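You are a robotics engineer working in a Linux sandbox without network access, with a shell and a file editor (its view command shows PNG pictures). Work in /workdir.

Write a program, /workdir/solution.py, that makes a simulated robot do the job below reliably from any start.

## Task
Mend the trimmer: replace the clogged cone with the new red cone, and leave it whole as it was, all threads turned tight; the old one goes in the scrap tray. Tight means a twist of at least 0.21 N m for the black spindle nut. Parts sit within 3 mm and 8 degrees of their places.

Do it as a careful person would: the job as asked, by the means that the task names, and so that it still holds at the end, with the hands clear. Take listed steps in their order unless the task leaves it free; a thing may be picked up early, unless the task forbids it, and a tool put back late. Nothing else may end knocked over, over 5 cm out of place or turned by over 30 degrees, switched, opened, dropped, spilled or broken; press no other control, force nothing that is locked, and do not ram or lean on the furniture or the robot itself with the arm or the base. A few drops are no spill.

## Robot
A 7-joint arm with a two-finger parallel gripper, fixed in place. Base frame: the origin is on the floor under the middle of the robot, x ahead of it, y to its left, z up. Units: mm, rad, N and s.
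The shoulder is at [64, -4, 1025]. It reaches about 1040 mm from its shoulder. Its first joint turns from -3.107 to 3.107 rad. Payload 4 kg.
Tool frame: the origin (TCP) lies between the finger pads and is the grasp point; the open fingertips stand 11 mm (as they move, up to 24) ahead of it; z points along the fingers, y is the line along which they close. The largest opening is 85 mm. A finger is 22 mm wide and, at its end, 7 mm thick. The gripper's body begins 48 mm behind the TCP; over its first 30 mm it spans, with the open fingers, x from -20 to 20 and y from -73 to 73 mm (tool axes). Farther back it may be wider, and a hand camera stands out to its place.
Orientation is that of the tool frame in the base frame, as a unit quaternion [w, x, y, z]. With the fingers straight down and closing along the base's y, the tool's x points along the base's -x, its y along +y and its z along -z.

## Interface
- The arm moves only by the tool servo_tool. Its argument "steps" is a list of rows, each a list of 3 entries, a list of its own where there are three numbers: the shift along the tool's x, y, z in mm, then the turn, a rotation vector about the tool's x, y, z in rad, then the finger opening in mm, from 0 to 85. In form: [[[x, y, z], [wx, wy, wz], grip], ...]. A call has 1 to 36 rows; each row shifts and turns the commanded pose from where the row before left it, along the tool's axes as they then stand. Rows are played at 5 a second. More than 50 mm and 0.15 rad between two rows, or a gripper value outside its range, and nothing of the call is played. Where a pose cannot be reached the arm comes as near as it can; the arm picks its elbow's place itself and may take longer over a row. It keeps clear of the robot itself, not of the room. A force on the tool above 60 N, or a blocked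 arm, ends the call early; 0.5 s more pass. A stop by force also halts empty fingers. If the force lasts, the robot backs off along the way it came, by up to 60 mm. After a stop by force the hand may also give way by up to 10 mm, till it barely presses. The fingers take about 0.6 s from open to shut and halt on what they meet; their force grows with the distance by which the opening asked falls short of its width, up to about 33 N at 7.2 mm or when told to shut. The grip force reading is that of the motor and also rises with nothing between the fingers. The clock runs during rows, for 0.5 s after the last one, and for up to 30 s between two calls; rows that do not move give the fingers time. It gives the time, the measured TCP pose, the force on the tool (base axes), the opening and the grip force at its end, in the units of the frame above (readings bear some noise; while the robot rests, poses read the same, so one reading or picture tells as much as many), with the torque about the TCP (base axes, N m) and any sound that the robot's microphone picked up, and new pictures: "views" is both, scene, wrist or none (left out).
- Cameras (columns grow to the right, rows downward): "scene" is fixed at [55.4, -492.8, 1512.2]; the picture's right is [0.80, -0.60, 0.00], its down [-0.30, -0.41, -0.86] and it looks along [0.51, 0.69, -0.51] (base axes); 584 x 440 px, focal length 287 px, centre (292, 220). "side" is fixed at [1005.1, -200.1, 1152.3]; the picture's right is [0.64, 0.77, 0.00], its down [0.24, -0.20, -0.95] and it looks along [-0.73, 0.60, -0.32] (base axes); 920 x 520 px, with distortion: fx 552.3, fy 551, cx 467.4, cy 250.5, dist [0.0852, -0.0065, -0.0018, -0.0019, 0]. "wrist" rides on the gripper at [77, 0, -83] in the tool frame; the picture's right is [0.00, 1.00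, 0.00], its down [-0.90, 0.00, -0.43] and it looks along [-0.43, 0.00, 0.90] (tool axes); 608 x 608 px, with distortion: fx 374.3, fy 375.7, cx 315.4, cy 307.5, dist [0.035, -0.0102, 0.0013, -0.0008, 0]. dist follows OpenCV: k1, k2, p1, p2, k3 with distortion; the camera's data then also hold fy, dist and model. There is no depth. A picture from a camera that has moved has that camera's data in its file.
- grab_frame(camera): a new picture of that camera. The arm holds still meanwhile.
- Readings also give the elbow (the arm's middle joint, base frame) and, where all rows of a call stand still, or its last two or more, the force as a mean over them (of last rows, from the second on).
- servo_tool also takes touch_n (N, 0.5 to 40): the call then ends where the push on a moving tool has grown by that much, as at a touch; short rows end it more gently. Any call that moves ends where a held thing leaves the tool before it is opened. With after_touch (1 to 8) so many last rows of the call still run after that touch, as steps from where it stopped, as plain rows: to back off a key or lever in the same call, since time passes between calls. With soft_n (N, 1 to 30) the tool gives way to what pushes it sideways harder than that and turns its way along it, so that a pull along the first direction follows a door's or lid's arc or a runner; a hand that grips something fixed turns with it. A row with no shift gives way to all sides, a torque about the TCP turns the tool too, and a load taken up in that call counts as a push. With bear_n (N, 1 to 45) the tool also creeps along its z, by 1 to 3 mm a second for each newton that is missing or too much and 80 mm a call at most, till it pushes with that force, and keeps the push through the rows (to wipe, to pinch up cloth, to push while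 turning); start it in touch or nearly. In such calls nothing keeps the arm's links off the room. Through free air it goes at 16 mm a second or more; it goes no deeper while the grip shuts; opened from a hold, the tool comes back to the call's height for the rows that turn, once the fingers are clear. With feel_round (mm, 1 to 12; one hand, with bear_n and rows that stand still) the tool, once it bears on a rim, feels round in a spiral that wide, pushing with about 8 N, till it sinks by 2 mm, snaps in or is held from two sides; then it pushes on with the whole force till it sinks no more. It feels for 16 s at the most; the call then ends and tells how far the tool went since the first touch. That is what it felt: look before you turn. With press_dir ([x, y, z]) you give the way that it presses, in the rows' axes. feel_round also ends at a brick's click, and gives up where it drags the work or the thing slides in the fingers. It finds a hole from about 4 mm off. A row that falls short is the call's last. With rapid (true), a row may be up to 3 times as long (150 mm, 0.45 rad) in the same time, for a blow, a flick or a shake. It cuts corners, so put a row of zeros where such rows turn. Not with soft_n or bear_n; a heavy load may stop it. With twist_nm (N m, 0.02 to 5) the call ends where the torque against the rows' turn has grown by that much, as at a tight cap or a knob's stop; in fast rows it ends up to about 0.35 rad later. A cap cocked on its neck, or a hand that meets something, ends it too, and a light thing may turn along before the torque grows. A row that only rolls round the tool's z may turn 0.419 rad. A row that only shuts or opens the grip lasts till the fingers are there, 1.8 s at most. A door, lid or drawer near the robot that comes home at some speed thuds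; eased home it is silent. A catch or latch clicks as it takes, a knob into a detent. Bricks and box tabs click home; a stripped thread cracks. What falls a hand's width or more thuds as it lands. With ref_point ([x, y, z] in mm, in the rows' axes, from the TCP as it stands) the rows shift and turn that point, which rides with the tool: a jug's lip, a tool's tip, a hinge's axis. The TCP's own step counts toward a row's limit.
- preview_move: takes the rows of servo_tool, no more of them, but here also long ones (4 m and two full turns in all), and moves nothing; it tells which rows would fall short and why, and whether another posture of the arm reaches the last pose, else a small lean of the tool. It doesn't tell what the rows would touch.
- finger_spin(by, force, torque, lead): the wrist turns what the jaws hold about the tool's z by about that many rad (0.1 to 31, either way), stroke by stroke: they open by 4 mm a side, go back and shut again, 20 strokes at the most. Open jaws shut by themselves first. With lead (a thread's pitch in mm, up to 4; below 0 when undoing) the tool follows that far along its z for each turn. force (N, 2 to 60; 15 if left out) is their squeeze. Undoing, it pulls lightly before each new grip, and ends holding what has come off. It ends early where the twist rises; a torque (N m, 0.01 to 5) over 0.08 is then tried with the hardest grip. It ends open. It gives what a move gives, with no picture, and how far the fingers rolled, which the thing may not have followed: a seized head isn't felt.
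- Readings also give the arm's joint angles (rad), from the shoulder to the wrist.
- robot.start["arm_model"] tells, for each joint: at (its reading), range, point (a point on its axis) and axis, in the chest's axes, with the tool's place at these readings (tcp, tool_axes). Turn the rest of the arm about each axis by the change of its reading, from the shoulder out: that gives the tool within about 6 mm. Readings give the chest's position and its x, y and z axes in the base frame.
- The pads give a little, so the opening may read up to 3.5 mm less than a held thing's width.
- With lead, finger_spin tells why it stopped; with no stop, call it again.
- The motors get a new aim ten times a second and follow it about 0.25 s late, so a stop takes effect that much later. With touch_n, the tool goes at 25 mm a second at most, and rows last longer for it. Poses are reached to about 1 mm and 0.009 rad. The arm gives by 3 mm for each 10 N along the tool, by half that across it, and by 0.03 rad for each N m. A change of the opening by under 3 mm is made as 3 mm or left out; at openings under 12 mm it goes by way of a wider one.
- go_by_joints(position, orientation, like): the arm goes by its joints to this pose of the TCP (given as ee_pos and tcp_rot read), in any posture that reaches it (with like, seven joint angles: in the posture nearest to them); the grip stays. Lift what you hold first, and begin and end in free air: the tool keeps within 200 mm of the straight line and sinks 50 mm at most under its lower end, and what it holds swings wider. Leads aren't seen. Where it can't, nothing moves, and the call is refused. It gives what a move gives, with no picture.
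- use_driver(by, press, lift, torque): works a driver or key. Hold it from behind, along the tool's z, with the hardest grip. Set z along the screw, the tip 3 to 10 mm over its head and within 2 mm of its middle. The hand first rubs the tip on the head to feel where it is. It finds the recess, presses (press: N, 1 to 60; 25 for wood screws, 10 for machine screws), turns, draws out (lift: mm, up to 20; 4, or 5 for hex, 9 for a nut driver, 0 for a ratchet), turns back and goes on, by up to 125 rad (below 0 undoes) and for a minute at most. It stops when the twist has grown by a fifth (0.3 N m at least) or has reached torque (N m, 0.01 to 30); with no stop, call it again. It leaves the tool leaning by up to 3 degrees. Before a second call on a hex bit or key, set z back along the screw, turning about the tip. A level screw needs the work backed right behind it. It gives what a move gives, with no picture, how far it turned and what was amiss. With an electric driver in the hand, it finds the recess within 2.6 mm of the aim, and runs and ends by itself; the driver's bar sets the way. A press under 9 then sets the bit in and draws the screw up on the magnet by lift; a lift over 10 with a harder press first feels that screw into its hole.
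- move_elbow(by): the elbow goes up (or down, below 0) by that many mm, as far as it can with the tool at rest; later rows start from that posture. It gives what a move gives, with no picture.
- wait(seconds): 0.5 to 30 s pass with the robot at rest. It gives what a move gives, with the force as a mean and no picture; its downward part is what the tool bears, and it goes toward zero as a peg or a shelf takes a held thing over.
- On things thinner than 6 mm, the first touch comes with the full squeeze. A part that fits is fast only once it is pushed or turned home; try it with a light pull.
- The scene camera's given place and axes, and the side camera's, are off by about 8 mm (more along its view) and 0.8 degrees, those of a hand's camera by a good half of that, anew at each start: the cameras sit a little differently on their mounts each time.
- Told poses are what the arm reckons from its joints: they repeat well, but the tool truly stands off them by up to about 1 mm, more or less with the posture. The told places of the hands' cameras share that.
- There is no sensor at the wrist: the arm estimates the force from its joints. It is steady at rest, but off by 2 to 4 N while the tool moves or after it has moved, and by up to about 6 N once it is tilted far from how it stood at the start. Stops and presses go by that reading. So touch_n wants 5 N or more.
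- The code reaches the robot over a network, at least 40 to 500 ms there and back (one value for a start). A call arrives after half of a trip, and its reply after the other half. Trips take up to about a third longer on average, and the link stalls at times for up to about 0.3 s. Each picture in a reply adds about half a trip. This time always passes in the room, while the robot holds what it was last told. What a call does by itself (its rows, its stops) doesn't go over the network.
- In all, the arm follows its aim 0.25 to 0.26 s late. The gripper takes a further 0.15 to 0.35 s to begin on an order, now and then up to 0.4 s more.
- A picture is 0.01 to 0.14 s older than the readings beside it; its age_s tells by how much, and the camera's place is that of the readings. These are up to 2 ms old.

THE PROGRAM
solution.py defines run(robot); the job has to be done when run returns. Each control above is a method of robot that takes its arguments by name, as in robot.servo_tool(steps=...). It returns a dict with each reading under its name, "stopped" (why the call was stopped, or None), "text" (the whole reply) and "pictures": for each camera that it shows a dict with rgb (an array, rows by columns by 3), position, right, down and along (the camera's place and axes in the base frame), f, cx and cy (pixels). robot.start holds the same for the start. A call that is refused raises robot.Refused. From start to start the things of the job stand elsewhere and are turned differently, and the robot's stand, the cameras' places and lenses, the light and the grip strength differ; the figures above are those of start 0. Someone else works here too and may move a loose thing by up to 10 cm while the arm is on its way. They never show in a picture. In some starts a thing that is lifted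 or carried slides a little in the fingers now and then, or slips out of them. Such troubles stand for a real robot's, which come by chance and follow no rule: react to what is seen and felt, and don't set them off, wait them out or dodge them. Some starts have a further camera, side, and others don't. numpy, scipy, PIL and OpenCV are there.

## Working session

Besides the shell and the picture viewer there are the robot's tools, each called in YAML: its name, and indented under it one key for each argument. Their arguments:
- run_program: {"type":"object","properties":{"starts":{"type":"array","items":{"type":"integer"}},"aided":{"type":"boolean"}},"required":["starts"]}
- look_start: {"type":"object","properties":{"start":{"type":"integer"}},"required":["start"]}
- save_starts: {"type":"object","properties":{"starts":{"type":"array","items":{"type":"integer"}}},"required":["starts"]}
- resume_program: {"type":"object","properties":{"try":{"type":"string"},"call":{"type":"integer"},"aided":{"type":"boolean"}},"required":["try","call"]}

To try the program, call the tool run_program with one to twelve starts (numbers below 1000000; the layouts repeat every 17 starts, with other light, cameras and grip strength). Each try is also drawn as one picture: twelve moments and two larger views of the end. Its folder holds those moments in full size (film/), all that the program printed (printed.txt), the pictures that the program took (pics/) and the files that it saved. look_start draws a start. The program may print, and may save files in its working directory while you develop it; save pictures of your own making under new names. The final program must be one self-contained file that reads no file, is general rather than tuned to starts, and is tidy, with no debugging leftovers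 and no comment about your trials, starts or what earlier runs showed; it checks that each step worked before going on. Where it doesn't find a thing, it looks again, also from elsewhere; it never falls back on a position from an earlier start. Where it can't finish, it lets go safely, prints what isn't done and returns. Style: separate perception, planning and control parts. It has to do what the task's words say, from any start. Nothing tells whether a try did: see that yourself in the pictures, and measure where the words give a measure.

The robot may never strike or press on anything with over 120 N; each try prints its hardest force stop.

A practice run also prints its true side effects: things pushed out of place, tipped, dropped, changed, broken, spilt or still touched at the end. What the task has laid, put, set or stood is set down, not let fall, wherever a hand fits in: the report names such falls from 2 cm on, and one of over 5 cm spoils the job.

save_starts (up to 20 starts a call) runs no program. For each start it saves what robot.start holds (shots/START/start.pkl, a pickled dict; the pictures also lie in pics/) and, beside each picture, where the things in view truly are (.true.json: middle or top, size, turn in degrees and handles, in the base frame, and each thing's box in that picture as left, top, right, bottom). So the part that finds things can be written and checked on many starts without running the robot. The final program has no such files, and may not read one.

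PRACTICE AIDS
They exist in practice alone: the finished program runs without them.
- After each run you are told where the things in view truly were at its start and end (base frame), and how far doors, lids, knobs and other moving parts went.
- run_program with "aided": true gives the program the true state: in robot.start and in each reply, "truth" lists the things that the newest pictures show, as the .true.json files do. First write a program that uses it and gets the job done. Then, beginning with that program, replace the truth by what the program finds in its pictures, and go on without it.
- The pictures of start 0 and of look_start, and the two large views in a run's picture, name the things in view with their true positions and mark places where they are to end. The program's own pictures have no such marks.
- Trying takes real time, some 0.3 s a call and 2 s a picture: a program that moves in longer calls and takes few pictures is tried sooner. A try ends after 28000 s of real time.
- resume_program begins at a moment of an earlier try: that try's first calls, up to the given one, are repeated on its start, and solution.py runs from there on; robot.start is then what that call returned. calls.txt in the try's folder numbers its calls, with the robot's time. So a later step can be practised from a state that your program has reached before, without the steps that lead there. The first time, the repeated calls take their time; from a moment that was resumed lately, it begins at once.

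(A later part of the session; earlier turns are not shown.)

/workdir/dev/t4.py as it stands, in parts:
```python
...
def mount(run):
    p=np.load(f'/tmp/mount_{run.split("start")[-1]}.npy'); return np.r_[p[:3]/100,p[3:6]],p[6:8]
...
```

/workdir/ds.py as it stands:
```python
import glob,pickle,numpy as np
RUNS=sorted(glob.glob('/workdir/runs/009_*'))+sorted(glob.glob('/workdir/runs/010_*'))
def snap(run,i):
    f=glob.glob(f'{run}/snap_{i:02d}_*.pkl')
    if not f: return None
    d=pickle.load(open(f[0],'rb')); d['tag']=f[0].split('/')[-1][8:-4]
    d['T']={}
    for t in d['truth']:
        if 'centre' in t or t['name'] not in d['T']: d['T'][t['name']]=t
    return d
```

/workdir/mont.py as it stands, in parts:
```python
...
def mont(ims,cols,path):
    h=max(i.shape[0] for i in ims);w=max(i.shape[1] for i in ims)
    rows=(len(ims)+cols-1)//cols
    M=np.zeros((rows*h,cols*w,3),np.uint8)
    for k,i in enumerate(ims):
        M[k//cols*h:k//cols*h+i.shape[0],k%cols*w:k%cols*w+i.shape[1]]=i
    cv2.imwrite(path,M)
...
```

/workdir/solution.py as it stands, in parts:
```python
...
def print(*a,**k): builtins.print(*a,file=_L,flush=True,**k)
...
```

```bash
cd /workdir; mkdir -p src; cat > src/a_head.py <<'EOF'
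"""Replace the clogged cone of the bench trimmer with the new red one.

The nut and the flange come off the spindle and wait on the trimmer's plate,
the clogged cone goes in the scrap tray, and the red cone, the flange and the
nut go back on. Lengths are in mm and angles in rad, in the robot's base frame.
"""
from dataclasses import dataclass, replace

import cv2
import numpy as np
from scipy.optimize import least_squares
from scipy.spatial.transform import Rotation

UP = np.array([0.0, 0.0, 1.0])

# The furniture of the job; heights count from the bench top.
NOMINAL_BENCH_Z = 740.0
BODY_HALF_WIDTH = 66.0
PLATE_RADIUS = 61.4
PLATE_HEIGHT = 80.0
SPINDLE_HEIGHT = 141.0
THREAD_START = 136.0
THREAD_PITCH = 1.25
TRAY_SIZE = np.array([110.0, 90.0])
TRAY_FLOOR = 4.0
TRAY_RIM = 25.0


@dataclass(frozen=True)
class Part:
    """A round part that threads onto the spindle."""
    name: str
    height: float
    foot_radius: float
    top_radius: float
    bore_radius: float
    seat: float      # height of its foot on the assembled trimmer
    grip: float      # height of the TCP over its foot in an upright grasp
    colour: str


NUT = Part("spindle nut", 16.0, 14.4, 14.4, 4.25, 129.0, 26.5, "black")
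FLANGE = Part("flange", 9.0, 12.5, 12.5, 4.6, 120.0, 25.0, "steel")
OLD_CONE = Part("clogged cone", 36.0, 14.0, 11.0, 4.5, 84.0, 30.0, "beige")
NEW_CONE = Part("red cone", 36.0, 14.0, 11.0, 4.5, 84.0, 30.0, "red")


@dataclass(frozen=True, eq=False)
class Spot:
    """Where a part is: the middle of its foot, its axis, and what it rests on."""
    foot: np.ndarray
    axis: np.ndarray
    support: str

    @property
    def upright(self):
        return self.axis[2] > 0.9


@dataclass(eq=False)
class Tray:
    centre: np.ndarray
    heading: float   # of its long side

    def holds(self, xy):
        offset = turned(np.asarray(xy)[:2] - self.centre, -self.heading)
        return bool(np.all(np.abs(offset) < TRAY_SIZE / 2 - 5))


@dataclass(eq=False)
class Site:
    """The trimmer and the tray as last measured."""
    spindle: np.ndarray
    bench_z: float = NOMINAL_BENCH_Z
    heading: float = 0.0
    tray: Tray = None

    def support_at(self, xy):
        """The name of the surface that a loose thing would rest on there."""
        offset = np.asarray(xy)[:2] - self.spindle
        if np.linalg.norm(offset) < 4:
            return "spindle"
        if np.abs(turned(offset, -self.heading)).max() < BODY_HALF_WIDTH:
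            return "plate"
        return "tray" if self.tray and self.tray.holds(xy) else "bench"

    def level(self, support, part):
        heights = {"spindle": part.seat, "plate": PLATE_HEIGHT, "tray": TRAY_FLOOR, "bench": 0.0}
        return self.bench_z + heights[support]


def wrap(angle):
    return (angle + np.pi) % (2 * np.pi) - np.pi


def direction(angle):
    return np.stack([np.cos(angle), np.sin(angle)], axis=-1)


def bearing(vector):
    return float(np.arctan2(vector[1], vector[0]))


def turned(xy, angle):
    cos, sin = np.cos(angle), np.sin(angle)
    return xy @ np.array([[cos, sin], [-sin, cos]])


def at_height(xy, z):
    xy = np.asarray(xy, float)[..., :2]
    return np.concatenate([xy, np.full(xy.shape[:-1] + (1,), float(z))], axis=-1)


def apart(a, b):
    """Distance between two points as seen from above."""
    return float(np.linalg.norm(np.asarray(a)[:2] - np.asarray(b)[:2]))


EOF
cat > src/b_perc.py <<'EOF'
# =============================================================================
# Perception
# =============================================================================

AS_TOLD = np.zeros(6)
COMPASS = direction(np.linspace(0, 2 * np.pi, 32, endpoint=False))


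class Camera:
    """The geometry of a picture; `mount` is a turn and a shift in the camera's axes."""

    def __init__(self, picture, mount=AS_TOLD):
        told = np.column_stack([picture[key] for key in ("right", "down", "along")])
        told = Rotation.from_matrix(told).as_matrix()
        self.axes = told @ Rotation.from_rotvec(mount[:3]).as_matrix()
        self.origin = np.asarray(picture["position"], float) + told @ mount[3:]
        self.focal = np.array([picture["f"], picture.get("fy") or picture["f"]])
        self.centre = np.array([picture["cx"], picture["cy"]])
        dist = picture.get("dist")
        self.dist = np.zeros(5) if dist is None else np.asarray(dist, float)

    def project(self, points):
        local = (np.asarray(points, float) - self.origin) @ self.axes
        flat = np.clip(local[..., :2] / np.maximum(local[..., 2:], 1e-3), -1.6, 1.6)
        x, y = flat[..., 0], flat[..., 1]
        k1, k2, p1, p2, k3 = self.dist
        r2 = x * x + y * y
        gain = 1 + r2 * (k1 + r2 * (k2 + r2 * k3))
        u = x * gain + 2 * p1 * x * y + p2 * (r2 + 2 * x * x)
        v = y * gain + 2 * p2 * x * y + p1 * (r2 + 2 * y * y)
        return np.stack([u, v], axis=-1) * self.focal + self.centre

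    def on_plane(self, pixels, z):
        """Where the rays through these pixels meet the level plane at height z."""
        flat = ((np.asarray(pixels, float) - self.centre) / self.focal).reshape(-1, 1, 2)
        flat = cv2.undistortPoints(flat, np.eye(3), self.dist).reshape(-1, 2)
        rays = np.column_stack([flat, np.ones(len(flat))]) @ self.axes.T
        return self.origin[:2] + rays[:, :2] * (z - self.origin[2]) / np.minimum(rays[:, 2:], -1e-3)

    def pixel_size(self, point):
        return float(np.linalg.norm(point - self.origin) / self.focal[0])


class View(Camera):
    """A picture, balanced so that the bench is neutral and has a brightness near 1."""

    def __init__(self, picture, mount=AS_TOLD):
        super().__init__(picture, mount)
        self.picture = picture
        rgb = picture["rgb"].astype(np.float32)
        grey = rgb.mean(axis=2)
        bright = grey >= np.percentile(grey, 60)
        cast = np.median(rgb[bright] / (grey[bright, None] + 1e-3), axis=0)
        self.rgb = (rgb / (cast * np.median(grey[bright]) + 1e-3)).astype(np.float32)
        self.grey = self.rgb.mean(axis=2)

    def sample(self, image, points):
        pixels = self.project(points).astype(np.float32)
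        return cv2.remap(image, pixels[..., 0], pixels[..., 1], cv2.INTER_LINEAR,
                         borderMode=cv2.BORDER_REPLICATE)

    def colour_mask(self, colour):
        red, green, blue = cv2.split(cv2.GaussianBlur(self.rgb, (0, 0), 1.0) + 0.02)
        g, b = green / red, blue / red
        if colour == "orange":
            mask = (g < 0.75) & (g - b > 0.19)
        elif colour == "red":
            mask = (g < 0.7) & (g - b < 0.19)
        else:
            mask = (g > 0.78) & (g < 1.02) & (g - b > 0.09) & (b < 0.88)
        return (mask & (red > 0.1)).astype(np.uint8)

    def blobs(self, colour, opening=3):
        """The outlines, in pixels, of the patches of one colour."""
        kernel = cv2.getStructuringElement(cv2.MORPH_ELLIPSE, (opening, opening))
        mask = cv2.morphologyEx(self.colour_mask(colour), cv2.MORPH_OPEN, kernel)
        mask = cv2.morphologyEx(mask, cv2.MORPH_CLOSE, kernel)
        contours, _ = cv2.findContours(mask, cv2.RETR_EXTERNAL, cv2.CHAIN_APPROX_NONE)
        return [contour[:, 0].astype(float) for contour in contours if len(contour) >= 8]

    def edges(self, points):
        """The gradient of log brightness over a level grid, as complex numbers per cell."""
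        patch = cv2.GaussianBlur(np.log(self.sample(self.grey, points) + 0.08), (0, 0), 1.0)
        return (cv2.Sobel(patch, cv2.CV_32F, 1, 0) + 1j * cv2.Sobel(patch, cv2.CV_32F, 0, 1)) / 8


def level_grid(centre, z, cells, cell):
    """A square of points at height z, reaching `cells` cells to each side of the centre."""
    steps = np.arange(-cells, cells + 1) * cell
    return at_height(np.dstack(np.meshgrid(centre[0] + steps, centre[1] + steps)), z)


def circle(centre, radius, axis=UP):
    across = np.cross(axis, [1.0, 0.0, 0.0] if abs(axis[2]) > 0.5 else UP)
    across /= np.linalg.norm(across)
    return centre + radius * COMPASS @ np.array([across, np.cross(axis, across)])


def match_rings(view, near, z, radii, reach, count=1):
    """The best places, as (score, xy), for level concentric circles within `reach` of `near`.

    Edges count by their direction alone, so it doesn't matter which side is brighter.
    """
    cell = 0.8 * (view.origin[2] - z) / view.focal[0]
    pad = int(max(radii) / cell) + 4
    points = level_grid(near, z, int(reach / cell) + 1 + pad, cell)
    edges = view.edges(points)
    field = edges ** 2 / (np.abs(edges) ** 2 + 0.008 ** 2)

    rows, columns = np.mgrid[-pad:pad + 1, -pad:pad + 1]
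    offset = columns + 1j * rows
    bands = [np.exp(-0.5 * (np.abs(offset) - radius / cell) ** 2) for radius in radii]
    kernel = np.mean([band / band.sum() for band in bands], axis=0) * np.exp(2j * np.angle(offset))
    score = sum(cv2.filter2D(part(field).astype(np.float32), -1, part(kernel).astype(np.float32))
                for part in (np.real, np.imag))

    peaks = score == cv2.dilate(score, np.ones((7, 7), np.uint8))
    peaks &= np.linalg.norm(points[..., :2] - np.asarray(near)[:2], axis=2) <= reach
    matches = []
    for row, column in np.argwhere(peaks)[np.argsort(-score[peaks])[:count]]:
        lines = (score[row, column - 1:column + 2], score[row - 1:row + 2, column])
        shift = np.array([(a - c) / (2 * (a - 2 * b + c) - 1e-9) for a, b, c in lines])
        matches.append((float(score[row, column]), points[row, column, :2] + cell * shift))
    return matches


def face_brightness(view, part, top):
    """How bright a part's top face would be, were its middle at `top`."""
    ring = circle(top, (part.top_radius + part.bore_radius) / 2)
    return float(np.median(view.sample(view.grey, ring[None])))


def find_trays(view, bench_z):
    """Orange patches of about the tray's size, as (misfit, tray), best first."""
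    found = []
    for outline in view.blobs("orange"):
        ground = view.on_plane(outline, bench_z + 0.7 * TRAY_RIM).astype(np.float32)
        centre, size, degrees = cv2.minAreaRect(ground)
        heading = np.radians(degrees) + (np.pi / 2 if size[1] > size[0] else 0)
        misfit = np.abs(np.log((np.sort(size)[::-1] + 1) / TRAY_SIZE)).max()
        found.append((float(misfit), Tray(np.array(centre), heading)))
    return sorted(found, key=lambda item: item[0])


def find_nut_top(view, near, z, reach):
    """The middle of the nut's top face at height z, or None."""
    for score, xy in match_rings(view, near, z, (NUT.top_radius, NUT.bore_radius), reach, 3):
        if score > 0.3 and face_brightness(view, NUT, at_height(xy, z)) < 0.7:
            return xy
    return None


def find_trimmer(view, bench_z):
    """The spindle of the assembled trimmer: a round plate with the black nut over its middle."""
    below = view.on_plane(view.centre, bench_z + PLATE_HEIGHT)[0]
    for score, xy in match_rings(view, below, bench_z + PLATE_HEIGHT, (PLATE_RADIUS,), 330, 3):
        if score > 0.25:
            nut = find_nut_top(view, xy, bench_z + NUT.seat + NUT.height, 12)
            if nut is not None:
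                return nut
    return None


def calibrate(pictures, spindle, z):
    """The hand camera's mount and the spindle's place, from pictures of the nut at height z.

    Gives (mount, spindle), or None where the pictures don't agree on them.
    """
    prior = np.array([100.0, 100.0, 100.0, 0.1, 0.1, 0.1])
    guess = np.r_[AS_TOLD, spindle]
    for reach in (30, 4, 3):
        sightings = []
        for picture in pictures:
            view = View(picture, guess[:6])
            xy = find_nut_top(view, guess[6:], z, reach)
            if xy is not None:
                sightings.append((picture, view.project(at_height(xy, z))))
        if len(sightings) < max(5, len(pictures) - 2):
            return None

        def errors(values):
            misses = [Camera(picture, values[:6]).project(at_height(values[6:], z)) - pixel
                      for picture, pixel in sightings]
            return np.r_[np.concatenate(misses), 0.5 * prior * values[:6]]

        fit = least_squares(errors, guess, loss="soft_l1", f_scale=0.5, x_scale=np.r_[1 / prior, 1, 1])
        guess = fit.x
    return (guess[:6], guess[6:]) if np.median(np.abs(fit.fun[:-6])) < 1.0 else None


def body_heading(views, site):
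    """How the trimmer's square body is turned, from the straight edges round its plate."""
    total = 0j
    for view in views:
        points = level_grid(site.spindle, site.bench_z + PLATE_HEIGHT - 5, 120, 1.0)
        edges = view.edges(points)
        radius = np.linalg.norm(points[..., :2] - site.spindle, axis=2)
        edges = edges[(radius > PLATE_RADIUS + 8) & (radius < 105)]
        total += np.sum(edges ** 4 / (np.abs(edges) ** 2 + 0.01 ** 2) ** 2)
    return float(np.angle(total) / 4)


def cone_spot(part, site, support, values):
    """A cone standing at (x, y), or lying there with its top towards a third value."""
    floor = at_height(values[:2], site.level(support, part))
    if len(values) == 2:
        return Spot(floor, UP, support)
    slant = np.arctan((part.foot_radius - part.top_radius) / part.height)
    axis = np.r_[np.cos(slant) * direction(values[2]), -np.sin(slant)]
    middle = floor + UP * (part.foot_radius + part.top_radius) / 2
    return Spot(middle - axis * part.height / 2, axis, support)


def fit_cone(view, part, site, outline):
    """The resting pose whose silhouette fits an outline best, as (misfit in mm, spot)."""
    seen = (outline @ COMPASS.T).max(axis=0)
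    fits = []
    for support in ("spindle", "plate", "tray", "bench"):
        z = site.level(support, part) + part.height / 2
        xy = view.on_plane(outline.mean(axis=0), z)[0]
        scale = view.pixel_size(at_height(xy, z))
        if not 20 < scale * np.ptp(outline, axis=0).max() < 70:
            continue

        def errors(values):
            spot = cone_spot(part, site, support, values)
            rims = np.r_[circle(spot.foot, part.foot_radius, spot.axis),
                         circle(spot.foot + part.height * spot.axis, part.top_radius, spot.axis)]
            excess = (view.project(rims) @ COMPASS.T).max(axis=0) - seen
            return scale * (excess - np.clip(excess.mean(), 0.0, 2.0))

        headings = () if support == "spindle" else np.arange(4) * np.pi / 2
        for start in [xy] + [np.r_[xy, heading] for heading in headings]:
            if support != "spindle" and site.support_at(xy) not in (support, "spindle"):
                break
            fit = least_squares(errors, start, loss="soft_l1", f_scale=0.5, max_nfev=20)
            if site.support_at(fit.x) == support:
                fits.append((float(np.sqrt(np.mean(fit.fun ** 2))), cone_spot(part, site, support, fit.x)))
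    return min(fits, key=lambda item: item[0], default=(np.inf, None))


EOF
cat > dev/lib.py <<'EOF'
import sys,types; sys.path[:0]=['/workdir','/workdir/dev']
from ds import *
exec(''.join(open(f'/workdir/src/{n}.py').read() for n in ('a_head','b_perc')))
def cal(run):
    return pickle.load(open(f'/tmp/cal_{run.split("start")[-1]}.pkl','rb'))
EOF
cat > dev/t5.py <<'EOF'
from lib import *
import time
for run in RUNS:
    S=[snap(run,i) for i in range(7)]; T=S[0]['T']; N=np.array(T['black spindle nut']['centre'][:2]); t0=time.time()
    pics=[s['pictures']['wrist'] for s in S]
    f=[find_trimmer(View(p),740) for p in pics[:2]]; t1=time.time()
    sc=[[round(m[0],2) for m in match_rings(View(p),View(p).on_plane(View(p).centre,820)[0],820,(PLATE_RADIUS,),330,3)] for p in pics[:2]]
    t2=time.time(); m,n=calibrate(pics,f[0],885); t3=time.time(); site=Site(n)
    h=body_heading([View(p,m) for p in pics[:6]],site)
    tr=find_trays(View(pics[0],m),740); tt=T['scrap tray']
    old=np.load(f'/tmp/mount_{run.split("start")[-1]}.npy')
    pickle.dump((m,n,h,tr[0][1].centre,tr[0][1].heading),open(f'/tmp/cal_{run.split("start")[-1]}.pkl','wb'))
    print(run[-3:],[None if q is None else (q-N).round().tolist() for q in f],sc,(n-old[6:8]).round(2),'hd',round(np.degrees(wrap(4*(h-np.radians(T['black spindle nut']['yaw'])))/4),1),'tray',round(tr[0][0],2),(tr[0][1].centre-tt.get('centre',tt.get('top'))[:2]).round(),round(np.degrees(wrap(2*(tr[0][1].heading-np.radians(tt['yaw'])))/2)),f'{(t1-t0)/2:.1f}s {t3-t2:.1f}s')
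EOF
cd dev; python t5.py
```

```text
rt0 [[1.0, -3.0], [-1.0, -1.0]] [[0.7, 0.37, 0.36], [0.66, 0.34, 0.34]] [-0.03 -0.05] hd 3.0 tray 0.06 [ 2. -1.] 0 0.6s 1.3s
t10 [[-5.0, -0.0], [-4.0, -0.0]] [[0.82, 0.4, 0.39], [0.6, 0.44, 0.43]] [0.07 0.09] hd 3.6 tray 0.03 [-1. -1.] 0 0.6s 1.4s
t11 [[0.0, -3.0], [2.0, -6.0]] [[0.62, 0.41, 0.38], [0.55, 0.43, 0.34]] [-0.06  0.05] hd 3.5 tray 0.07 [ 2. -2.] 0 0.6s 1.0s
rt2 [[3.0, 1.0], [-2.0, 4.0]] [[0.68, 0.38, 0.34], [0.7, 0.34, 0.32]] [-0.05  0.02] hd 2.9 tray 0.06 [ 1. -0.] 0 0.4s 1.1s
rt6 [[2.0, 1.0], [2.0, -3.0]] [[0.75, 0.37, 0.37], [0.43, 0.39, 0.34]] [-0.03  0.  ] hd 2.2 tray 0.03 [ 2. -1.] 0 0.5s 1.0s
rt7 [[3.0, -2.0], [4.0, 0.0]] [[0.83, 0.38, 0.35], [0.45, 0.34, 0.34]] [-0.03  0.04] hd 2.3 tray 0.03 [ 2. -2.] 0 0.6s 1.4s
t18 [[-8.0, 4.0], [-10.0, 9.0]] [[0.74, 0.36, 0.34], [0.84, 0.35, 0.33]] [-0.03  0.07] hd 1.0 tray 0.05 [ 1. -2.] 0 0.5s 1.1s
t20 [[4.0, -2.0], [10.0, -5.0]] [[0.54, 0.42, 0.39], [0.43, 0.42, 0.4]] [0.03 0.04] hd 2.8 tray 0.07 [ 2. -1.] 0 0.5s 1.0s
t21 [[3.0, -0.0], [4.0, -1.0]] [[0.61, 0.39, 0.38], [0.54, 0.39, 0.37]] [-0.1   0.01] hd 0.4 tray 0.07 [-0. -1.] 0 0.4s 1.1s
t22 [[2.0, 3.0], [2.0, 1.0]] [[0.75, 0.37, 0.36], [0.65, 0.46, 0.34]] [0.01 0.08] hd 2.6 tray 0.07 [1. 1.] 0 0.6s 1.5s
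t25 [[3.0, 2.0], [4.0, 0.0]] [[0.7, 0.38, 0.37], [0.64, 0.45, 0.36]] [-0.09 -0.03] hd 2.7 tray 0.06 [-1.  1.] 0 0.6s 1.4s
t26 [[5.0, 1.0], [324.0, 356.0]] [[0.77, 0.34, 0.34], [0.41, 0.37, 0.36]] [-0.07  0.07] hd 1.1 tray 0.03 [2. 0.] 0 0.6s 1.4s
t29 [[1.0, 3.0], [-7.0, 9.0]] [[0.68, 0.37, 0.35], [0.56, 0.43, 0.34]] [-0.15  0.08] hd 2.4 tray 0.06 [ 2. -1.] 0 0.6s 1.3s
t30 [[-4.0, -4.0], [-7.0, 1.0]] [[0.71, 0.36, 0.32], [0.69, 0.33, 0.33]] [-0.   -0.02] hd 2.9 tray 0.06 [ 2. -1.] 0 0.6s 1.4s
t31 [[-3.0, -0.0], [-2.0, -1.0]] [[0.56, 0.42, 0.41], [0.59, 0.42, 0.41]] [-0.08  0.04] hd 0.5 tray 0.06 [-1. -2.] 0 0.5s 1.4s
t32 [[2.0, -7.0], [5.0, -10.0]] [[0.7, 0.37, 0.37], [0.64, 0.45, 0.36]] [-0.02 -0.06] hd 2.5 tray 0.06 [-0. -2.] 0 0.6s 1.4s
t33 [[3.0, 3.0], [5.0, 2.0]] [[0.62, 0.38, 0.37], [0.59, 0.35, 0.35]] [-0.04  0.04] hd 0.8 tray 0.06 [1. 0.] 0 0.5s 1.4s
```

```bash
cd /workdir; cat >> dev/lib.py <<'EOF'
def site_of(run):
    m,n,h,tc,th=cal(run); return m,Site(n,740.,h,Tray(tc,th))
NAME={NUT:'black spindle nut',FLANGE:'steel flange',OLD_CONE:'clogged cone',NEW_CONE:'red cone'}
EOF
cat > dev/t6.py <<'EOF'
from lib import *
import time
def f(x): return '%4.2f'%x
for run in RUNS:
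    m,site=site_of(run); o=run[-3:]+' '
    for i in (0,1):
        v=View(snap(run,i)['pictures']['wrist']); r=match_rings(v,site.spindle,885,(14.4,4.25),20,2); o+=f"{f(r[0][0])}/{f(r[1][0])} b{f(face_brightness(v,NUT,at_height(r[0][1],885)))} "
    o+='| flange on stack '
    for i in (12,13,45,19,36,27,55):
        s=snap(run,i)
        if not s: continue
        v=View(s['pictures']['wrist'],m); r=match_rings(v,site.spindle,869,(12.5,),2,1)
        o+=f"{i}:{f(r[0][0]) if r else '-'} "
    o+='| bench '
    for i in (37,38,39,40):
        s=snap(run,i)
        if not s: continue
        v=View(s['pictures']['wrist'],m); c=np.array(s['T']['steel flange']['centre'][:2])
        sc=[match_rings(v,c,749,(rb,),2.5,1) for rb in (4.25,4.6,5,5.4)]
        r=match_rings(v,c,749,(12.5,4.6),120 if i==37 else 30,2)
        o+=f"{f(r[0][0])}/{f(r[1][0])} {(r[0][1]-c).round(1)} "
        if i==39: o+=str([f(q[0][0]) if q else '-' for q in sc])
    print(o)
EOF
cd dev; python t6.py; cd ..; python - <<'EOF'
from ds import *; from mont import mont; import cv2
ims=[]
for r in ('runs/009_start11','runs/010_start18','runs/010_start30'):
    for i in (12,13,19,20,36,45,39,40):
        im=snap(r,i)['pictures']['wrist']['rgb'][230:460,200:430,::-1]; ims.append((255*(im/255)**.7).astype('u1'))
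mont(ims,8,'/tmp/a.png')
EOF
```

```text
rt0 0.81/0.36 b0.23 0.71/0.42 b0.22 | flange on stack 12:0.60 13:0.72 45:0.55 19:0.27 36:0.20 27:- 55:0.42 | bench 0.87/0.73 [ 1.  -1.8] 0.88/0.27 [ 0.6 -1.3] 0.78/0.38 [ 0.3 -1.3] ['0.92', '0.95', '0.95', '0.83']0.82/0.28 [ 0.6 -1.1] 
t10 0.78/0.23 b0.29 0.76/0.27 b0.27 | flange on stack 12:0.54 13:0.82 45:0.54 19:0.25 36:0.24 27:- 55:0.34 | bench 0.87/0.62 [-1.5 -1.9] 0.84/0.47 [-1.2 -1.6] 0.78/0.39 [-1.3 -1.3] ['0.82', '0.92', '0.94', '0.80']0.79/0.25 [-1.1 -1. ] 
t11 0.76/0.32 b0.24 0.70/0.34 b0.24 | flange on stack 12:0.53 13:0.61 45:0.49 19:0.10 36:0.13 27:-0.03 55:0.31 | bench 0.87/0.60 [ 0.4 -0.9] 0.87/0.29 [ 0.6 -1. ] 0.80/0.35 [ 0.8 -1.2] ['0.87', '0.94', '0.94', '0.85']0.75/0.27 [ 0.9 -1.2] 
rt2 0.78/0.32 b0.23 0.69/0.45 b0.23 | flange on stack 12:0.52 13:0.74 45:0.54 19:0.28 36:0.22 27:-0.06 55:0.41 | bench 0.84/0.69 [ 0.4 -0.5] 0.86/0.29 [ 0.4 -1.3] 0.81/0.32 [ 0.8 -1. ] ['0.88', '0.95', '0.95', '0.86']0.85/0.24 [ 1.1 -1.1] 
rt6 0.78/0.25 b0.34 0.60/0.22 b0.21 | flange on stack 12:0.63 13:0.71 45:0.64 19:0.27 36:0.23 27:-0.09 55:0.43 | bench 0.86/0.69 [2.3 0.9] 0.84/0.31 [2.2 0.4] 0.80/0.39 [2.4 0. ] ['0.84', '0.91', '0.90', '0.73']0.81/0.23 [ 2.4 -0. ] 
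rt7 0.77/0.27 b0.33 0.58/0.19 b0.25 | flange on stack 12:0.59 13:0.68 45:0.56 19:0.30 36:0.20 27:-0.06 55:0.38 | bench 0.85/0.62 [0.7 0.1] 0.83/0.26 [ 0.9 -0.4] 0.77/0.26 [ 0.8 -0.4] ['0.86', '0.95', '0.96', '0.81']0.76/0.28 [ 1.1 -0.5] 
t18 0.75/0.30 b0.25 0.74/0.23 b0.25 | flange on stack 12:0.54 13:0.83 45:0.52 19:0.25 36:0.22 27:- 55:0.31 | bench 0.89/0.58 [-0.1 -3. ] 0.87/0.32 [ 0.1 -2.7] 0.80/0.29 [-0.1 -2.3] ['0.83', '0.91', '0.90', '0.72']0.75/0.27 [ 0.  -2.5] 
t20 0.79/0.35 b0.23 0.68/0.35 b0.22 | flange on stack 12:0.51 13:0.57 45:0.53 19:0.20 36:0.20 27:-0.07 55:0.39 | bench 0.89/0.66 [0.5 1.5] 0.82/0.40 [1.  1.4] 0.84/0.33 [1.1 1.3] ['0.90', '0.96', '0.94', '0.85']0.78/0.24 [0.9 1.2] 
t21 0.75/0.24 b0.24 0.74/0.28 b0.21 | flange on stack 12:0.62 13:0.80 45:0.59 19:0.24 36:0.21 27:- 55:- | bench 0.87/0.56 [-0.3 -1.2] 0.69/0.32 [-0.4 -0.9] 0.68/0.28 [-0.1 -1.1] ['0.60', '0.77', '0.82', '0.76']0.59/0.26 [-0.2 -1.6] 
t22 0.81/0.35 b0.27 0.70/0.33 b0.25 | flange on stack 12:0.48 13:0.78 19:- | bench 
t25 0.79/0.34 b0.26 0.70/0.43 b0.23 | flange on stack 12:0.48 13:0.65 45:0.46 19:0.24 36:0.24 27:- 55:0.31 | bench 0.87/0.67 [-0.  1.] 0.85/0.30 [0.1 1.3] 0.82/0.31 [0.7 1.1] ['0.85', '0.93', '0.96', '0.89']0.82/0.29 [0.8 1.1] 
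t26 0.78/0.25 b0.29 0.62/0.26 b0.23 | flange on stack 12:0.54 13:0.62 19:0.26 36:- 27:-0.05 | bench 
t29 0.80/0.38 b0.24 0.70/0.28 b0.20 | flange on stack 12:0.55 13:0.63 45:0.54 19:0.28 36:0.21 27:-0.01 55:0.38 | bench 0.84/0.64 [0.8 0.5] 0.82/0.30 [0.8 0.3] 0.60/0.28 [0.8 0.5] ['0.71', '0.76', '0.88', '0.79']0.61/0.23 [ 1.2 -0. ] 
t30 0.79/0.34 b0.25 0.71/0.37 b0.24 | flange on stack 12:0.46 13:0.58 45:0.38 19:0.27 36:0.22 27:- 55:0.37 | bench 0.84/0.62 [ 0.3 -0.6] 0.78/0.29 [-0.1 -0.2] 0.56/0.24 [-0.2  0. ] ['0.66', '0.79', '0.86', '0.75']0.53/0.23 [ 0.6 -0.3] 
t31 0.74/0.31 b0.27 0.74/0.31 b0.24 | flange on stack 12:0.59 13:0.65 19:0.28 36:- 27:- | bench 
t32 0.82/0.36 b0.25 0.71/0.35 b0.20 | flange on stack 12:0.60 13:0.73 45:0.61 19:- 36:- 27:- 55:- | bench 0.84/0.66 [-0.8 -0.5] 0.87/0.34 [-1.  -0.7] 0.73/0.24 [-0.7 -0.3] ['0.73', '0.88', '0.88', '0.80']0.77/0.24 [-0.6 -1. ] 
t33 0.76/0.30 b0.28 0.68/0.31 b0.22 | flange on stack 12:0.59 13:0.58 19:0.25 36:- 27:-0.08 | bench 
```

View /tmp/a.png

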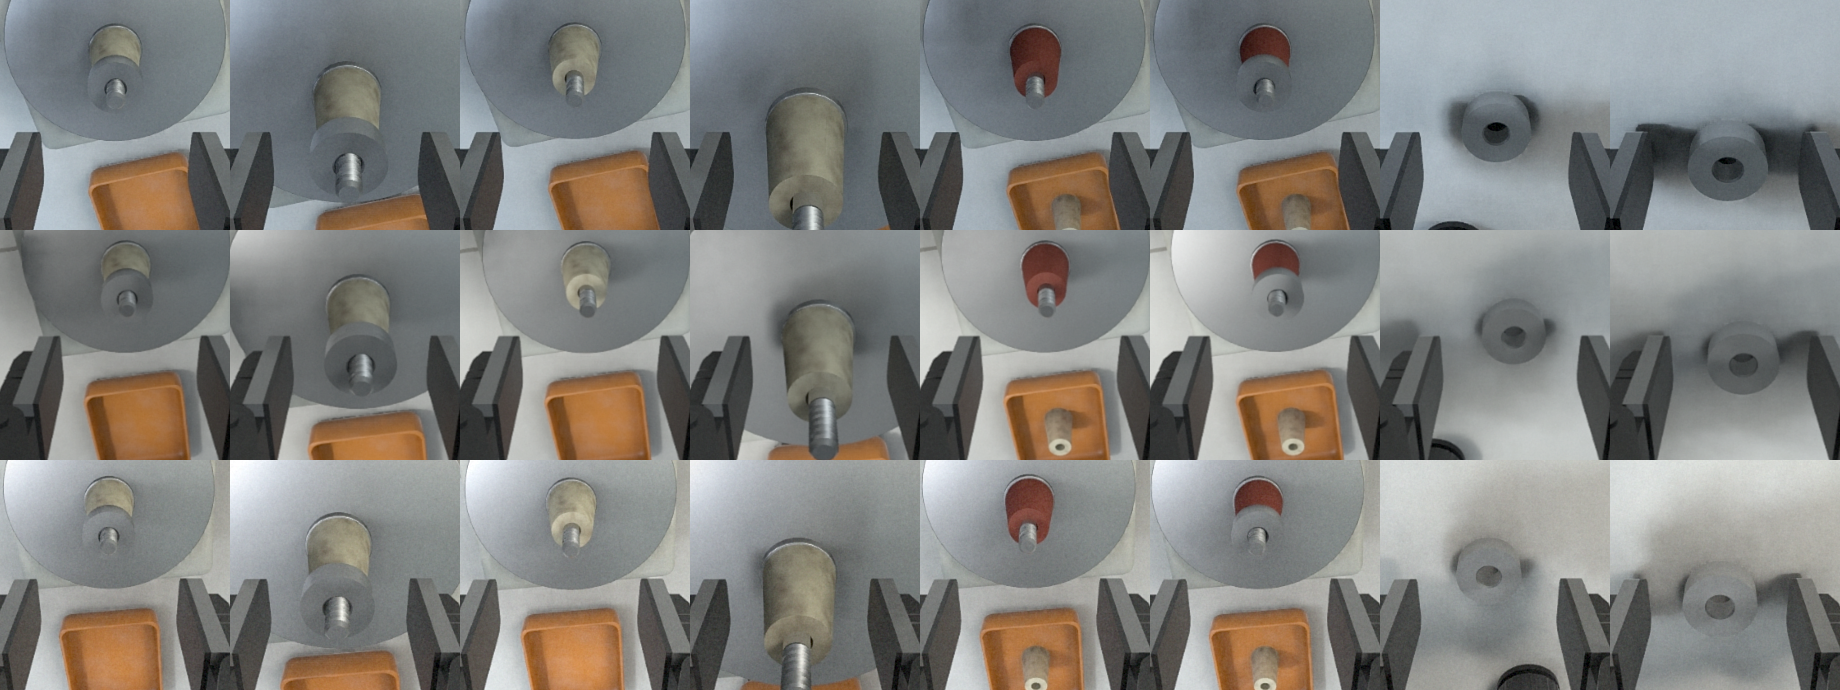

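```bash
cd /workdir; cat > dev/t7.py <<'EOF'
from lib import *
import time
for run in RUNS:
    m,site=site_of(run); off=site.spindle-snap(run,0)['T']['black spindle nut']['centre'][:2]
    o=run[-3:]+' '; t0=time.time(); fp=[]
    for part,idx in ((NEW_CONE,(1,28,29,30,31,36)),(OLD_CONE,(19,20,26,27))):
        o+='| '
        for i in idx:
            s=snap(run,i)
            if not s or 'wrist' not in s['pictures'] or NAME[part] not in s['T']: continue
            v=View(s['pictures']['wrist'],m); c=np.array(s['T'][NAME[part]]['centre'])
            F=sorted([fit_cone(v,part,site,b) for b in v.blobs(part.colour,5)],key=lambda q:q[0])
            F=[q for q in F if q[1]]
            if not F: o+=f'{i}:none '; continue
            e=F[0][1].foot[:2]-c[:2]-off
            o+=f"{i}:{F[0][0]:.1f}{F[0][1].support[0]}{'' if F[0][1].upright else 'L'}({e[0]:.1f},{e[1]:.1f}) "
            fp+=[round(q[0],1) for q in F[1:]]
    print(o,sorted(fp)[:3],f'{time.time()-t0:.0f}s')
EOF
cd dev; python t7.py
```

```text
rt0 | 1:0.3b(-0.0,-2.0) 28:0.3b(-0.9,-0.4) 29:0.3b(-0.8,0.0) 30:0.3b(-1.0,0.1) 31:0.5b(-0.9,0.3) 36:0.5s(-1.2,0.2) | 19:0.5s(-0.3,0.7) 20:0.4s(-0.7,1.3) 26:3.0t(-1.4,0.2) 27:0.4t(0.8,-1.7)  [] 1s
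t10 | 1:0.3b(-0.0,-0.7) 28:0.2b(-1.1,-0.1) 29:0.3b(-0.5,0.2) 30:0.3b(-0.4,-0.1) 31:0.3b(-0.1,0.1) 36:0.4s(-1.1,-0.4) | 19:0.4s(-0.9,-0.4) 20:0.5s(-1.1,0.3) 26:3.1t(-0.8,0.2) 27:0.4t(-0.2,-1.3)  [] 1s
t11 | 1:0.3b(0.2,-0.1) 28:0.2b(0.5,0.7) 29:0.2b(0.6,0.5) 30:0.3b(0.5,0.8) 31:0.3b(0.4,0.6) 36:0.4s(0.4,1.1) | 19:0.4s(0.4,0.7) 20:0.3s(0.6,0.7) 26:3.0t(0.2,0.1) 27:0.4t(2.2,-1.7)  [] 1s
rt2 | 1:0.3b(-0.5,-0.2) 28:0.2b(-1.3,0.6) 29:0.2b(-0.6,-0.5) 30:0.2b(-0.5,-0.1) 31:0.3b(-0.3,-0.3) 36:0.4s(-0.9,1.0) | 19:0.4s(0.4,-0.3) 20:0.3s(-0.6,0.6) 26:2.7t(-0.9,-0.3) 27:0.3t(0.6,-1.5)  [] 1s
rt6 | 1:0.3b(-1.0,-0.7) 28:0.2b(-0.0,0.5) 29:0.2b(-0.2,0.2) 30:0.3b(-0.2,-0.0) 31:0.4b(-0.1,-0.0) 36:0.4s(0.3,0.6) | 19:0.4s(-0.3,0.9) 20:0.4pL(0.5,-23.6) 26:1.7t(-0.6,0.7) 27:0.3t(-0.2,0.5)  [] 1s
rt7 | 1:8.7b(-1.4,8.2) 28:0.2b(-1.6,0.8) 29:0.3b(-0.8,-0.3) 30:0.3b(-1.2,-0.0) 31:0.3b(-1.6,-0.3) 36:0.4s(-0.8,1.1) | 19:0.4s(-0.8,0.8) 20:0.4s(-0.7,0.7) 26:3.0t(-2.5,1.5) 27:0.6t(-0.9,0.9)  [13.2] 2s
t18 | 1:0.5b(0.3,-0.7) 28:0.3b(-0.7,0.3) 29:0.5b(-2.0,0.7) 30:0.5b(-1.9,0.8) 31:0.6b(-1.9,1.0) 36:0.4s(-0.7,0.7) | 19:0.4s(-0.7,0.5) 20:0.7s(-1.8,1.8) 26:2.9t(-1.5,-0.1) 27:0.9tL(14.4,-15.9)  [] 1s
t20 | 1:0.3b(-1.2,1.3) 28:0.2b(-1.6,0.8) 29:0.2b(-1.1,1.0) 30:0.3b(-1.2,1.1) 31:0.4b(-0.9,0.9) 36:0.4s(-0.3,1.5) | 19:0.4s(-0.7,0.7) 20:0.3s(-0.6,0.5) 26:2.8t(-1.0,0.6) 27:0.3t(1.1,-1.5)  [] 1s
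t21 | 1:0.4b(0.4,-0.9) 28:0.2b(-0.2,0.2) 29:0.3b(-0.5,0.2) 30:0.3b(-0.2,0.1) 31:0.4b(-0.4,0.1) 36:0.3s(-0.5,0.4) | 19:0.3s(-0.2,-0.3) 20:0.4s(-0.5,-0.1) 26:3.4t(-0.3,0.2) 27:0.7tL(15.3,-15.8)  [] 1s
t22 | 1:0.3b(-0.3,0.5) | 19:0.5s(-0.4,0.7) 20:0.3s(-0.6,0.9)  [] 0s
t25 | 1:0.3b(0.2,0.5) 28:0.2b(0.5,0.9) 29:0.2b(0.8,1.2) 30:0.2b(0.9,1.0) 31:0.3b(1.2,0.9) 36:0.4s(-0.4,1.3) | 19:0.4s(-0.3,0.6) 20:0.4s(0.2,1.0) 26:1.6t(-0.6,1.3) 27:0.3t(0.5,-0.2)  [] 1s
t26 | 1:0.3b(-0.3,-0.6) 28:0.2b(0.2,1.4) 29:0.2b(-0.2,0.4) 30:0.4b(-2.4,0.5) 31:1.2b(1.4,2.9) 36:0.4b(0.8,0.0) | 19:0.4s(0.8,0.7) 20:0.3s(0.3,0.4) 26:3.8t(0.2,2.7) 27:0.5t(-0.3,-0.2)  [] 1s
t29 | 1:0.4b(-0.0,0.8) 28:0.3b(0.1,0.7) 29:0.3b(0.2,1.0) 30:0.4b(-0.2,1.0) 31:0.4b(0.2,0.9) 36:0.4s(-0.1,0.9) | 19:0.4s(-0.1,1.1) 20:0.4s(-0.2,0.8) 26:2.7t(-0.0,0.5) 27:0.4t(1.9,-0.9)  [13.5, 14.1] 2s
t30 | 1:0.3b(-0.3,1.3) 28:0.2b(-1.6,1.2) 29:0.3b(-1.1,0.7) 30:0.3b(-0.8,0.7) 31:0.4b(0.0,0.9) 36:0.4s(-0.3,0.6) | 19:0.4s(0.1,1.4) 20:0.3s(0.2,0.7) 26:3.4t(-0.9,0.7) 27:0.5t(1.6,-2.8)  [] 1s
t31 | 1:0.5b(-0.6,-1.7) 28:0.2b(-0.7,-0.4) 29:0.4b(-0.6,-0.1) 30:0.4b(-0.2,-1.3) 31:0.5b(-0.1,-0.4) 36:0.3b(-0.2,-1.7) | 19:0.4s(-0.3,0.7) 20:0.5pL(16.6,-16.4) 26:1.9t(-0.7,0.3) 27:0.5t(0.1,-0.4)  [] 1s
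t32 | 1:0.4b(0.0,1.3) 28:0.3b(-0.1,1.2) 29:0.3b(-0.4,1.5) 30:0.4b(-0.4,1.4) 31:0.5b(-0.6,1.5) 36:0.4s(-0.5,1.7) | 19:0.4s(-0.1,1.2) 20:0.3s(-0.0,1.2) 26:3.2t(-1.2,1.1) 27:0.4t(1.0,-0.7)  [] 1s
t33 | 1:0.5b(-0.1,-0.9) 28:2.9b(1.1,-1.6) 29:0.3b(0.4,-0.9) 30:0.3b(-0.1,-0.6) 31:0.2b(-0.3,-0.4) 36:none | 19:0.4s(-0.1,0.5) 20:0.4s(-0.5,0.5) 26:2.4t(-1.2,1.0) 27:0.4t(0.4,-0.8)  [] 1s
```

```bash
cd /workdir; cat > dev/t8.py <<'EOF'
from lib import *
for run in RUNS:
    m,site=site_of(run); off=site.spindle-snap(run,0)['T']['black spindle nut']['centre'][:2]
    o=run[-3:]+' '
    for part,idx,z in ((NEW_CONE,(1,28,29,30,31),776),(NEW_CONE,(36,),860),(OLD_CONE,(19,20),860),(OLD_CONE,(26,27),780)):
        o+='| '
        for i in idx:
            s=snap(run,i)
            if not s or 'wrist' not in s['pictures'] or NAME[part] not in s['T']: continue
            v=View(s['pictures']['wrist'],m); c=np.array(s['T'][NAME[part]]['centre'])[:2]+off
            r=match_rings(v,c,z,(11,4.5),4,1)
            if not r: o+='- '; continue
            d=c-v.origin[:2]; e=turned(r[0][1]-c,-bearing(d))
            o+=f"{r[0][0]:.2f}({e[0]:.1f},{e[1]:.1f}) "
            if i==31: RR=[(max(np.arange(*a),key=lambda q:(match_rings(v,c,z,(q,),3,1) or [[0]])[0][0])).round(1) for a in((10,12,.1),(3.8,5.5,.1))]
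    print(o,*RR)
EOF
cd dev; python t8.py; cd ..; python - <<'EOF'
from ds import *; from mont import mont; import cv2
ims=[]
for r in ('runs/009_start11','runs/010_start18','runs/010_start30'):
    for i in (26,28,30,31,32,34):
        im=snap(r,i)['pictures']['wrist']['rgb'][200:500,165:465,::-1]; ims.append((255*(im/255)**.7).astype('u1'))
mont(ims,6,'/tmp/a.png')
EOF
```

```text
rt0 | 0.87(-1.1,-1.0) 0.80(0.4,-0.9) 0.65(-0.1,-0.4) 0.64(-0.4,-0.8) 0.55(-0.5,-0.6) | 0.42(1.4,-0.8) | 0.45(0.4,-0.1) 0.16(0.4,-0.5) | 0.83(0.2,0.5) 0.97(0.8,-0.5)  10.0 4.3
t10 | 0.84(-0.3,-0.5) 0.77(-0.2,-0.7) 0.64(-0.2,-0.0) 0.54(0.3,-0.4) 0.44(0.4,0.1) | 0.34(3.4,-1.7) | 0.37(0.9,-0.7) 0.11(0.6,-1.7) | 0.65(-0.3,-0.1) 0.91(-0.2,-0.7)  10.0 4.3
t11 | 0.87(0.5,-0.1) 0.77(0.1,0.8) 0.71(0.1,0.7) 0.63(0.0,0.9) 0.50(0.4,0.6) | 0.29(2.4,0.2) | 0.40(0.4,0.5) 0.09(1.7,-0.2) | 0.76(-0.9,-0.9) 0.94(1.8,0.8)  10.1 4.4
rt2 | 0.85(-0.1,0.1) 0.83(-0.8,-0.9) 0.69(0.3,-0.9) 0.70(-0.1,-0.6) 0.65(0.5,-0.4) | 0.40(1.5,-0.7) | 0.43(1.4,-0.6) 0.12(1.1,-0.8) | 0.79(-0.6,0.5) 0.95(0.9,-0.5)  10.1 4.4
rt6 | 0.86(-0.7,-0.5) 0.84(-0.1,-0.1) 0.66(0.0,-0.3) 0.64(0.3,-0.1) 0.50(0.9,-0.2) | 0.41(1.8,-0.0) | 0.41(0.3,0.2) 0.15(1.8,-0.3) | 0.76(0.1,0.5) 0.94(-1.0,-0.4)  10.0 4.3
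rt7 | 0.25(0.2,-0.2) 0.76(-1.4,0.2) 0.68(-0.1,0.4) 0.62(-1.0,0.1) 0.49(-0.8,-0.2) | 0.42(-0.0,-0.4) | 0.37(0.0,-0.7) 0.16(-0.7,-0.7) | 0.74(0.7,0.6) 0.92(-2.2,-0.1)  10.0 4.4
t18 | 0.81(0.1,0.5) 0.80(-0.1,-0.1) 0.67(-1.8,-0.2) 0.61(-1.6,-0.2) 0.51(-1.5,0.0) | 0.45(2.6,-0.1) | 0.45(0.3,-0.1) 0.17(-0.9,-1.1) | 0.76(0.7,0.7) 0.95(-0.4,0.1)  10.0 4.3
t20 | 0.82(-1.2,-0.6) 0.81(-1.5,0.1) 0.66(-1.0,0.4) 0.65(-1.1,0.5) 0.46(0.0,0.4) | 0.34(1.9,0.6) | 0.41(-0.3,-0.6) 0.11(0.9,0.3) | 0.76(0.4,-0.0) 0.95(0.9,0.0)  10.2 4.5
t21 | 0.80(-0.2,0.6) 0.76(0.4,0.1) 0.63(-0.0,-0.1) 0.58(0.4,-0.1) 0.55(0.5,-0.0) | 0.37(1.6,-0.7) | 0.35(1.1,-1.3) 0.17(1.4,-1.4) | 0.68(-0.7,-0.5) 0.91(0.1,0.6)  10.0 4.4
t22 | 0.82(-0.1,-0.1) | | 0.40(0.2,-0.2) 0.11(-1.0,-0.1) |  10.0 4.4
t25 | 0.85(0.6,0.7) 0.82(-0.2,0.9) 0.66(-0.6,1.2) 0.66(-0.2,1.5) 0.57(0.3,1.6) | 0.33(3.0,0.2) | 0.40(0.8,-0.5) 0.10(0.9,0.1) | 0.80(0.7,-0.5) 0.95(0.1,0.1)  10.1 4.4
t26 | 0.85(-0.0,-0.4) 0.79(-1.0,-0.3) 0.63(-0.2,-0.4) 0.57(-1.5,-1.8) 0.22(-2.2,1.5) | -0.05(0.1,-1.7) | 0.40(0.7,-0.6) 0.15(1.8,-0.2) | 0.73(0.4,-0.3) 0.89(-0.5,-0.4)  10.0 4.2
t29 | 0.85(-0.1,0.5) 0.80(0.2,0.6) 0.71(0.2,0.8) 0.70(-0.1,0.7) 0.56(0.5,0.9) | 0.35(1.0,-0.5) | 0.42(0.5,0.7) 0.13(0.5,0.9) | 0.79(-0.2,-0.7) 0.97(0.8,0.9)  10.1 4.4
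t30 | 0.83(-0.7,0.7) 0.80(-1.5,-0.2) 0.70(-0.8,-0.2) 0.67(-0.4,0.1) 0.61(0.4,0.7) | 0.37(1.8,-0.3) | 0.43(-0.3,0.6) 0.21(1.1,0.8) | 0.81(0.1,-0.3) 0.96(2.3,-0.4)  10.3 4.5
t31 | 0.84(-1.6,0.4) 0.82(0.0,-0.8) 0.68(0.1,-0.4) 0.67(-0.2,-1.1) 0.54(0.8,0.1) | - | 0.38(0.6,-0.7) 0.14(1.3,0.0) | 0.78(-0.0,0.1) 0.96(-0.3,-0.2)  10.0 4.2
t32 | 0.87(-0.8,0.6) 0.81(-0.2,0.9) 0.70(-0.6,1.0) 0.69(-0.5,0.9) 0.59(-0.6,0.8) | 0.38(-0.1,0.1) | 0.40(-0.0,0.5) 0.12(1.3,0.1) | 0.77(0.8,-0.1) 0.94(0.9,0.4)  10.1 4.5
t33 | 0.84(-0.5,0.7) 0.47(-0.4,0.3) 0.90(-0.4,-0.5) 0.84(0.1,-0.7) 0.65(0.1,-0.6) | - | 0.44(0.4,-0.6) 0.10(1.3,-0.4) | 0.77(-0.5,0.2) 0.96(0.0,0.2)  10.0 4.4
```

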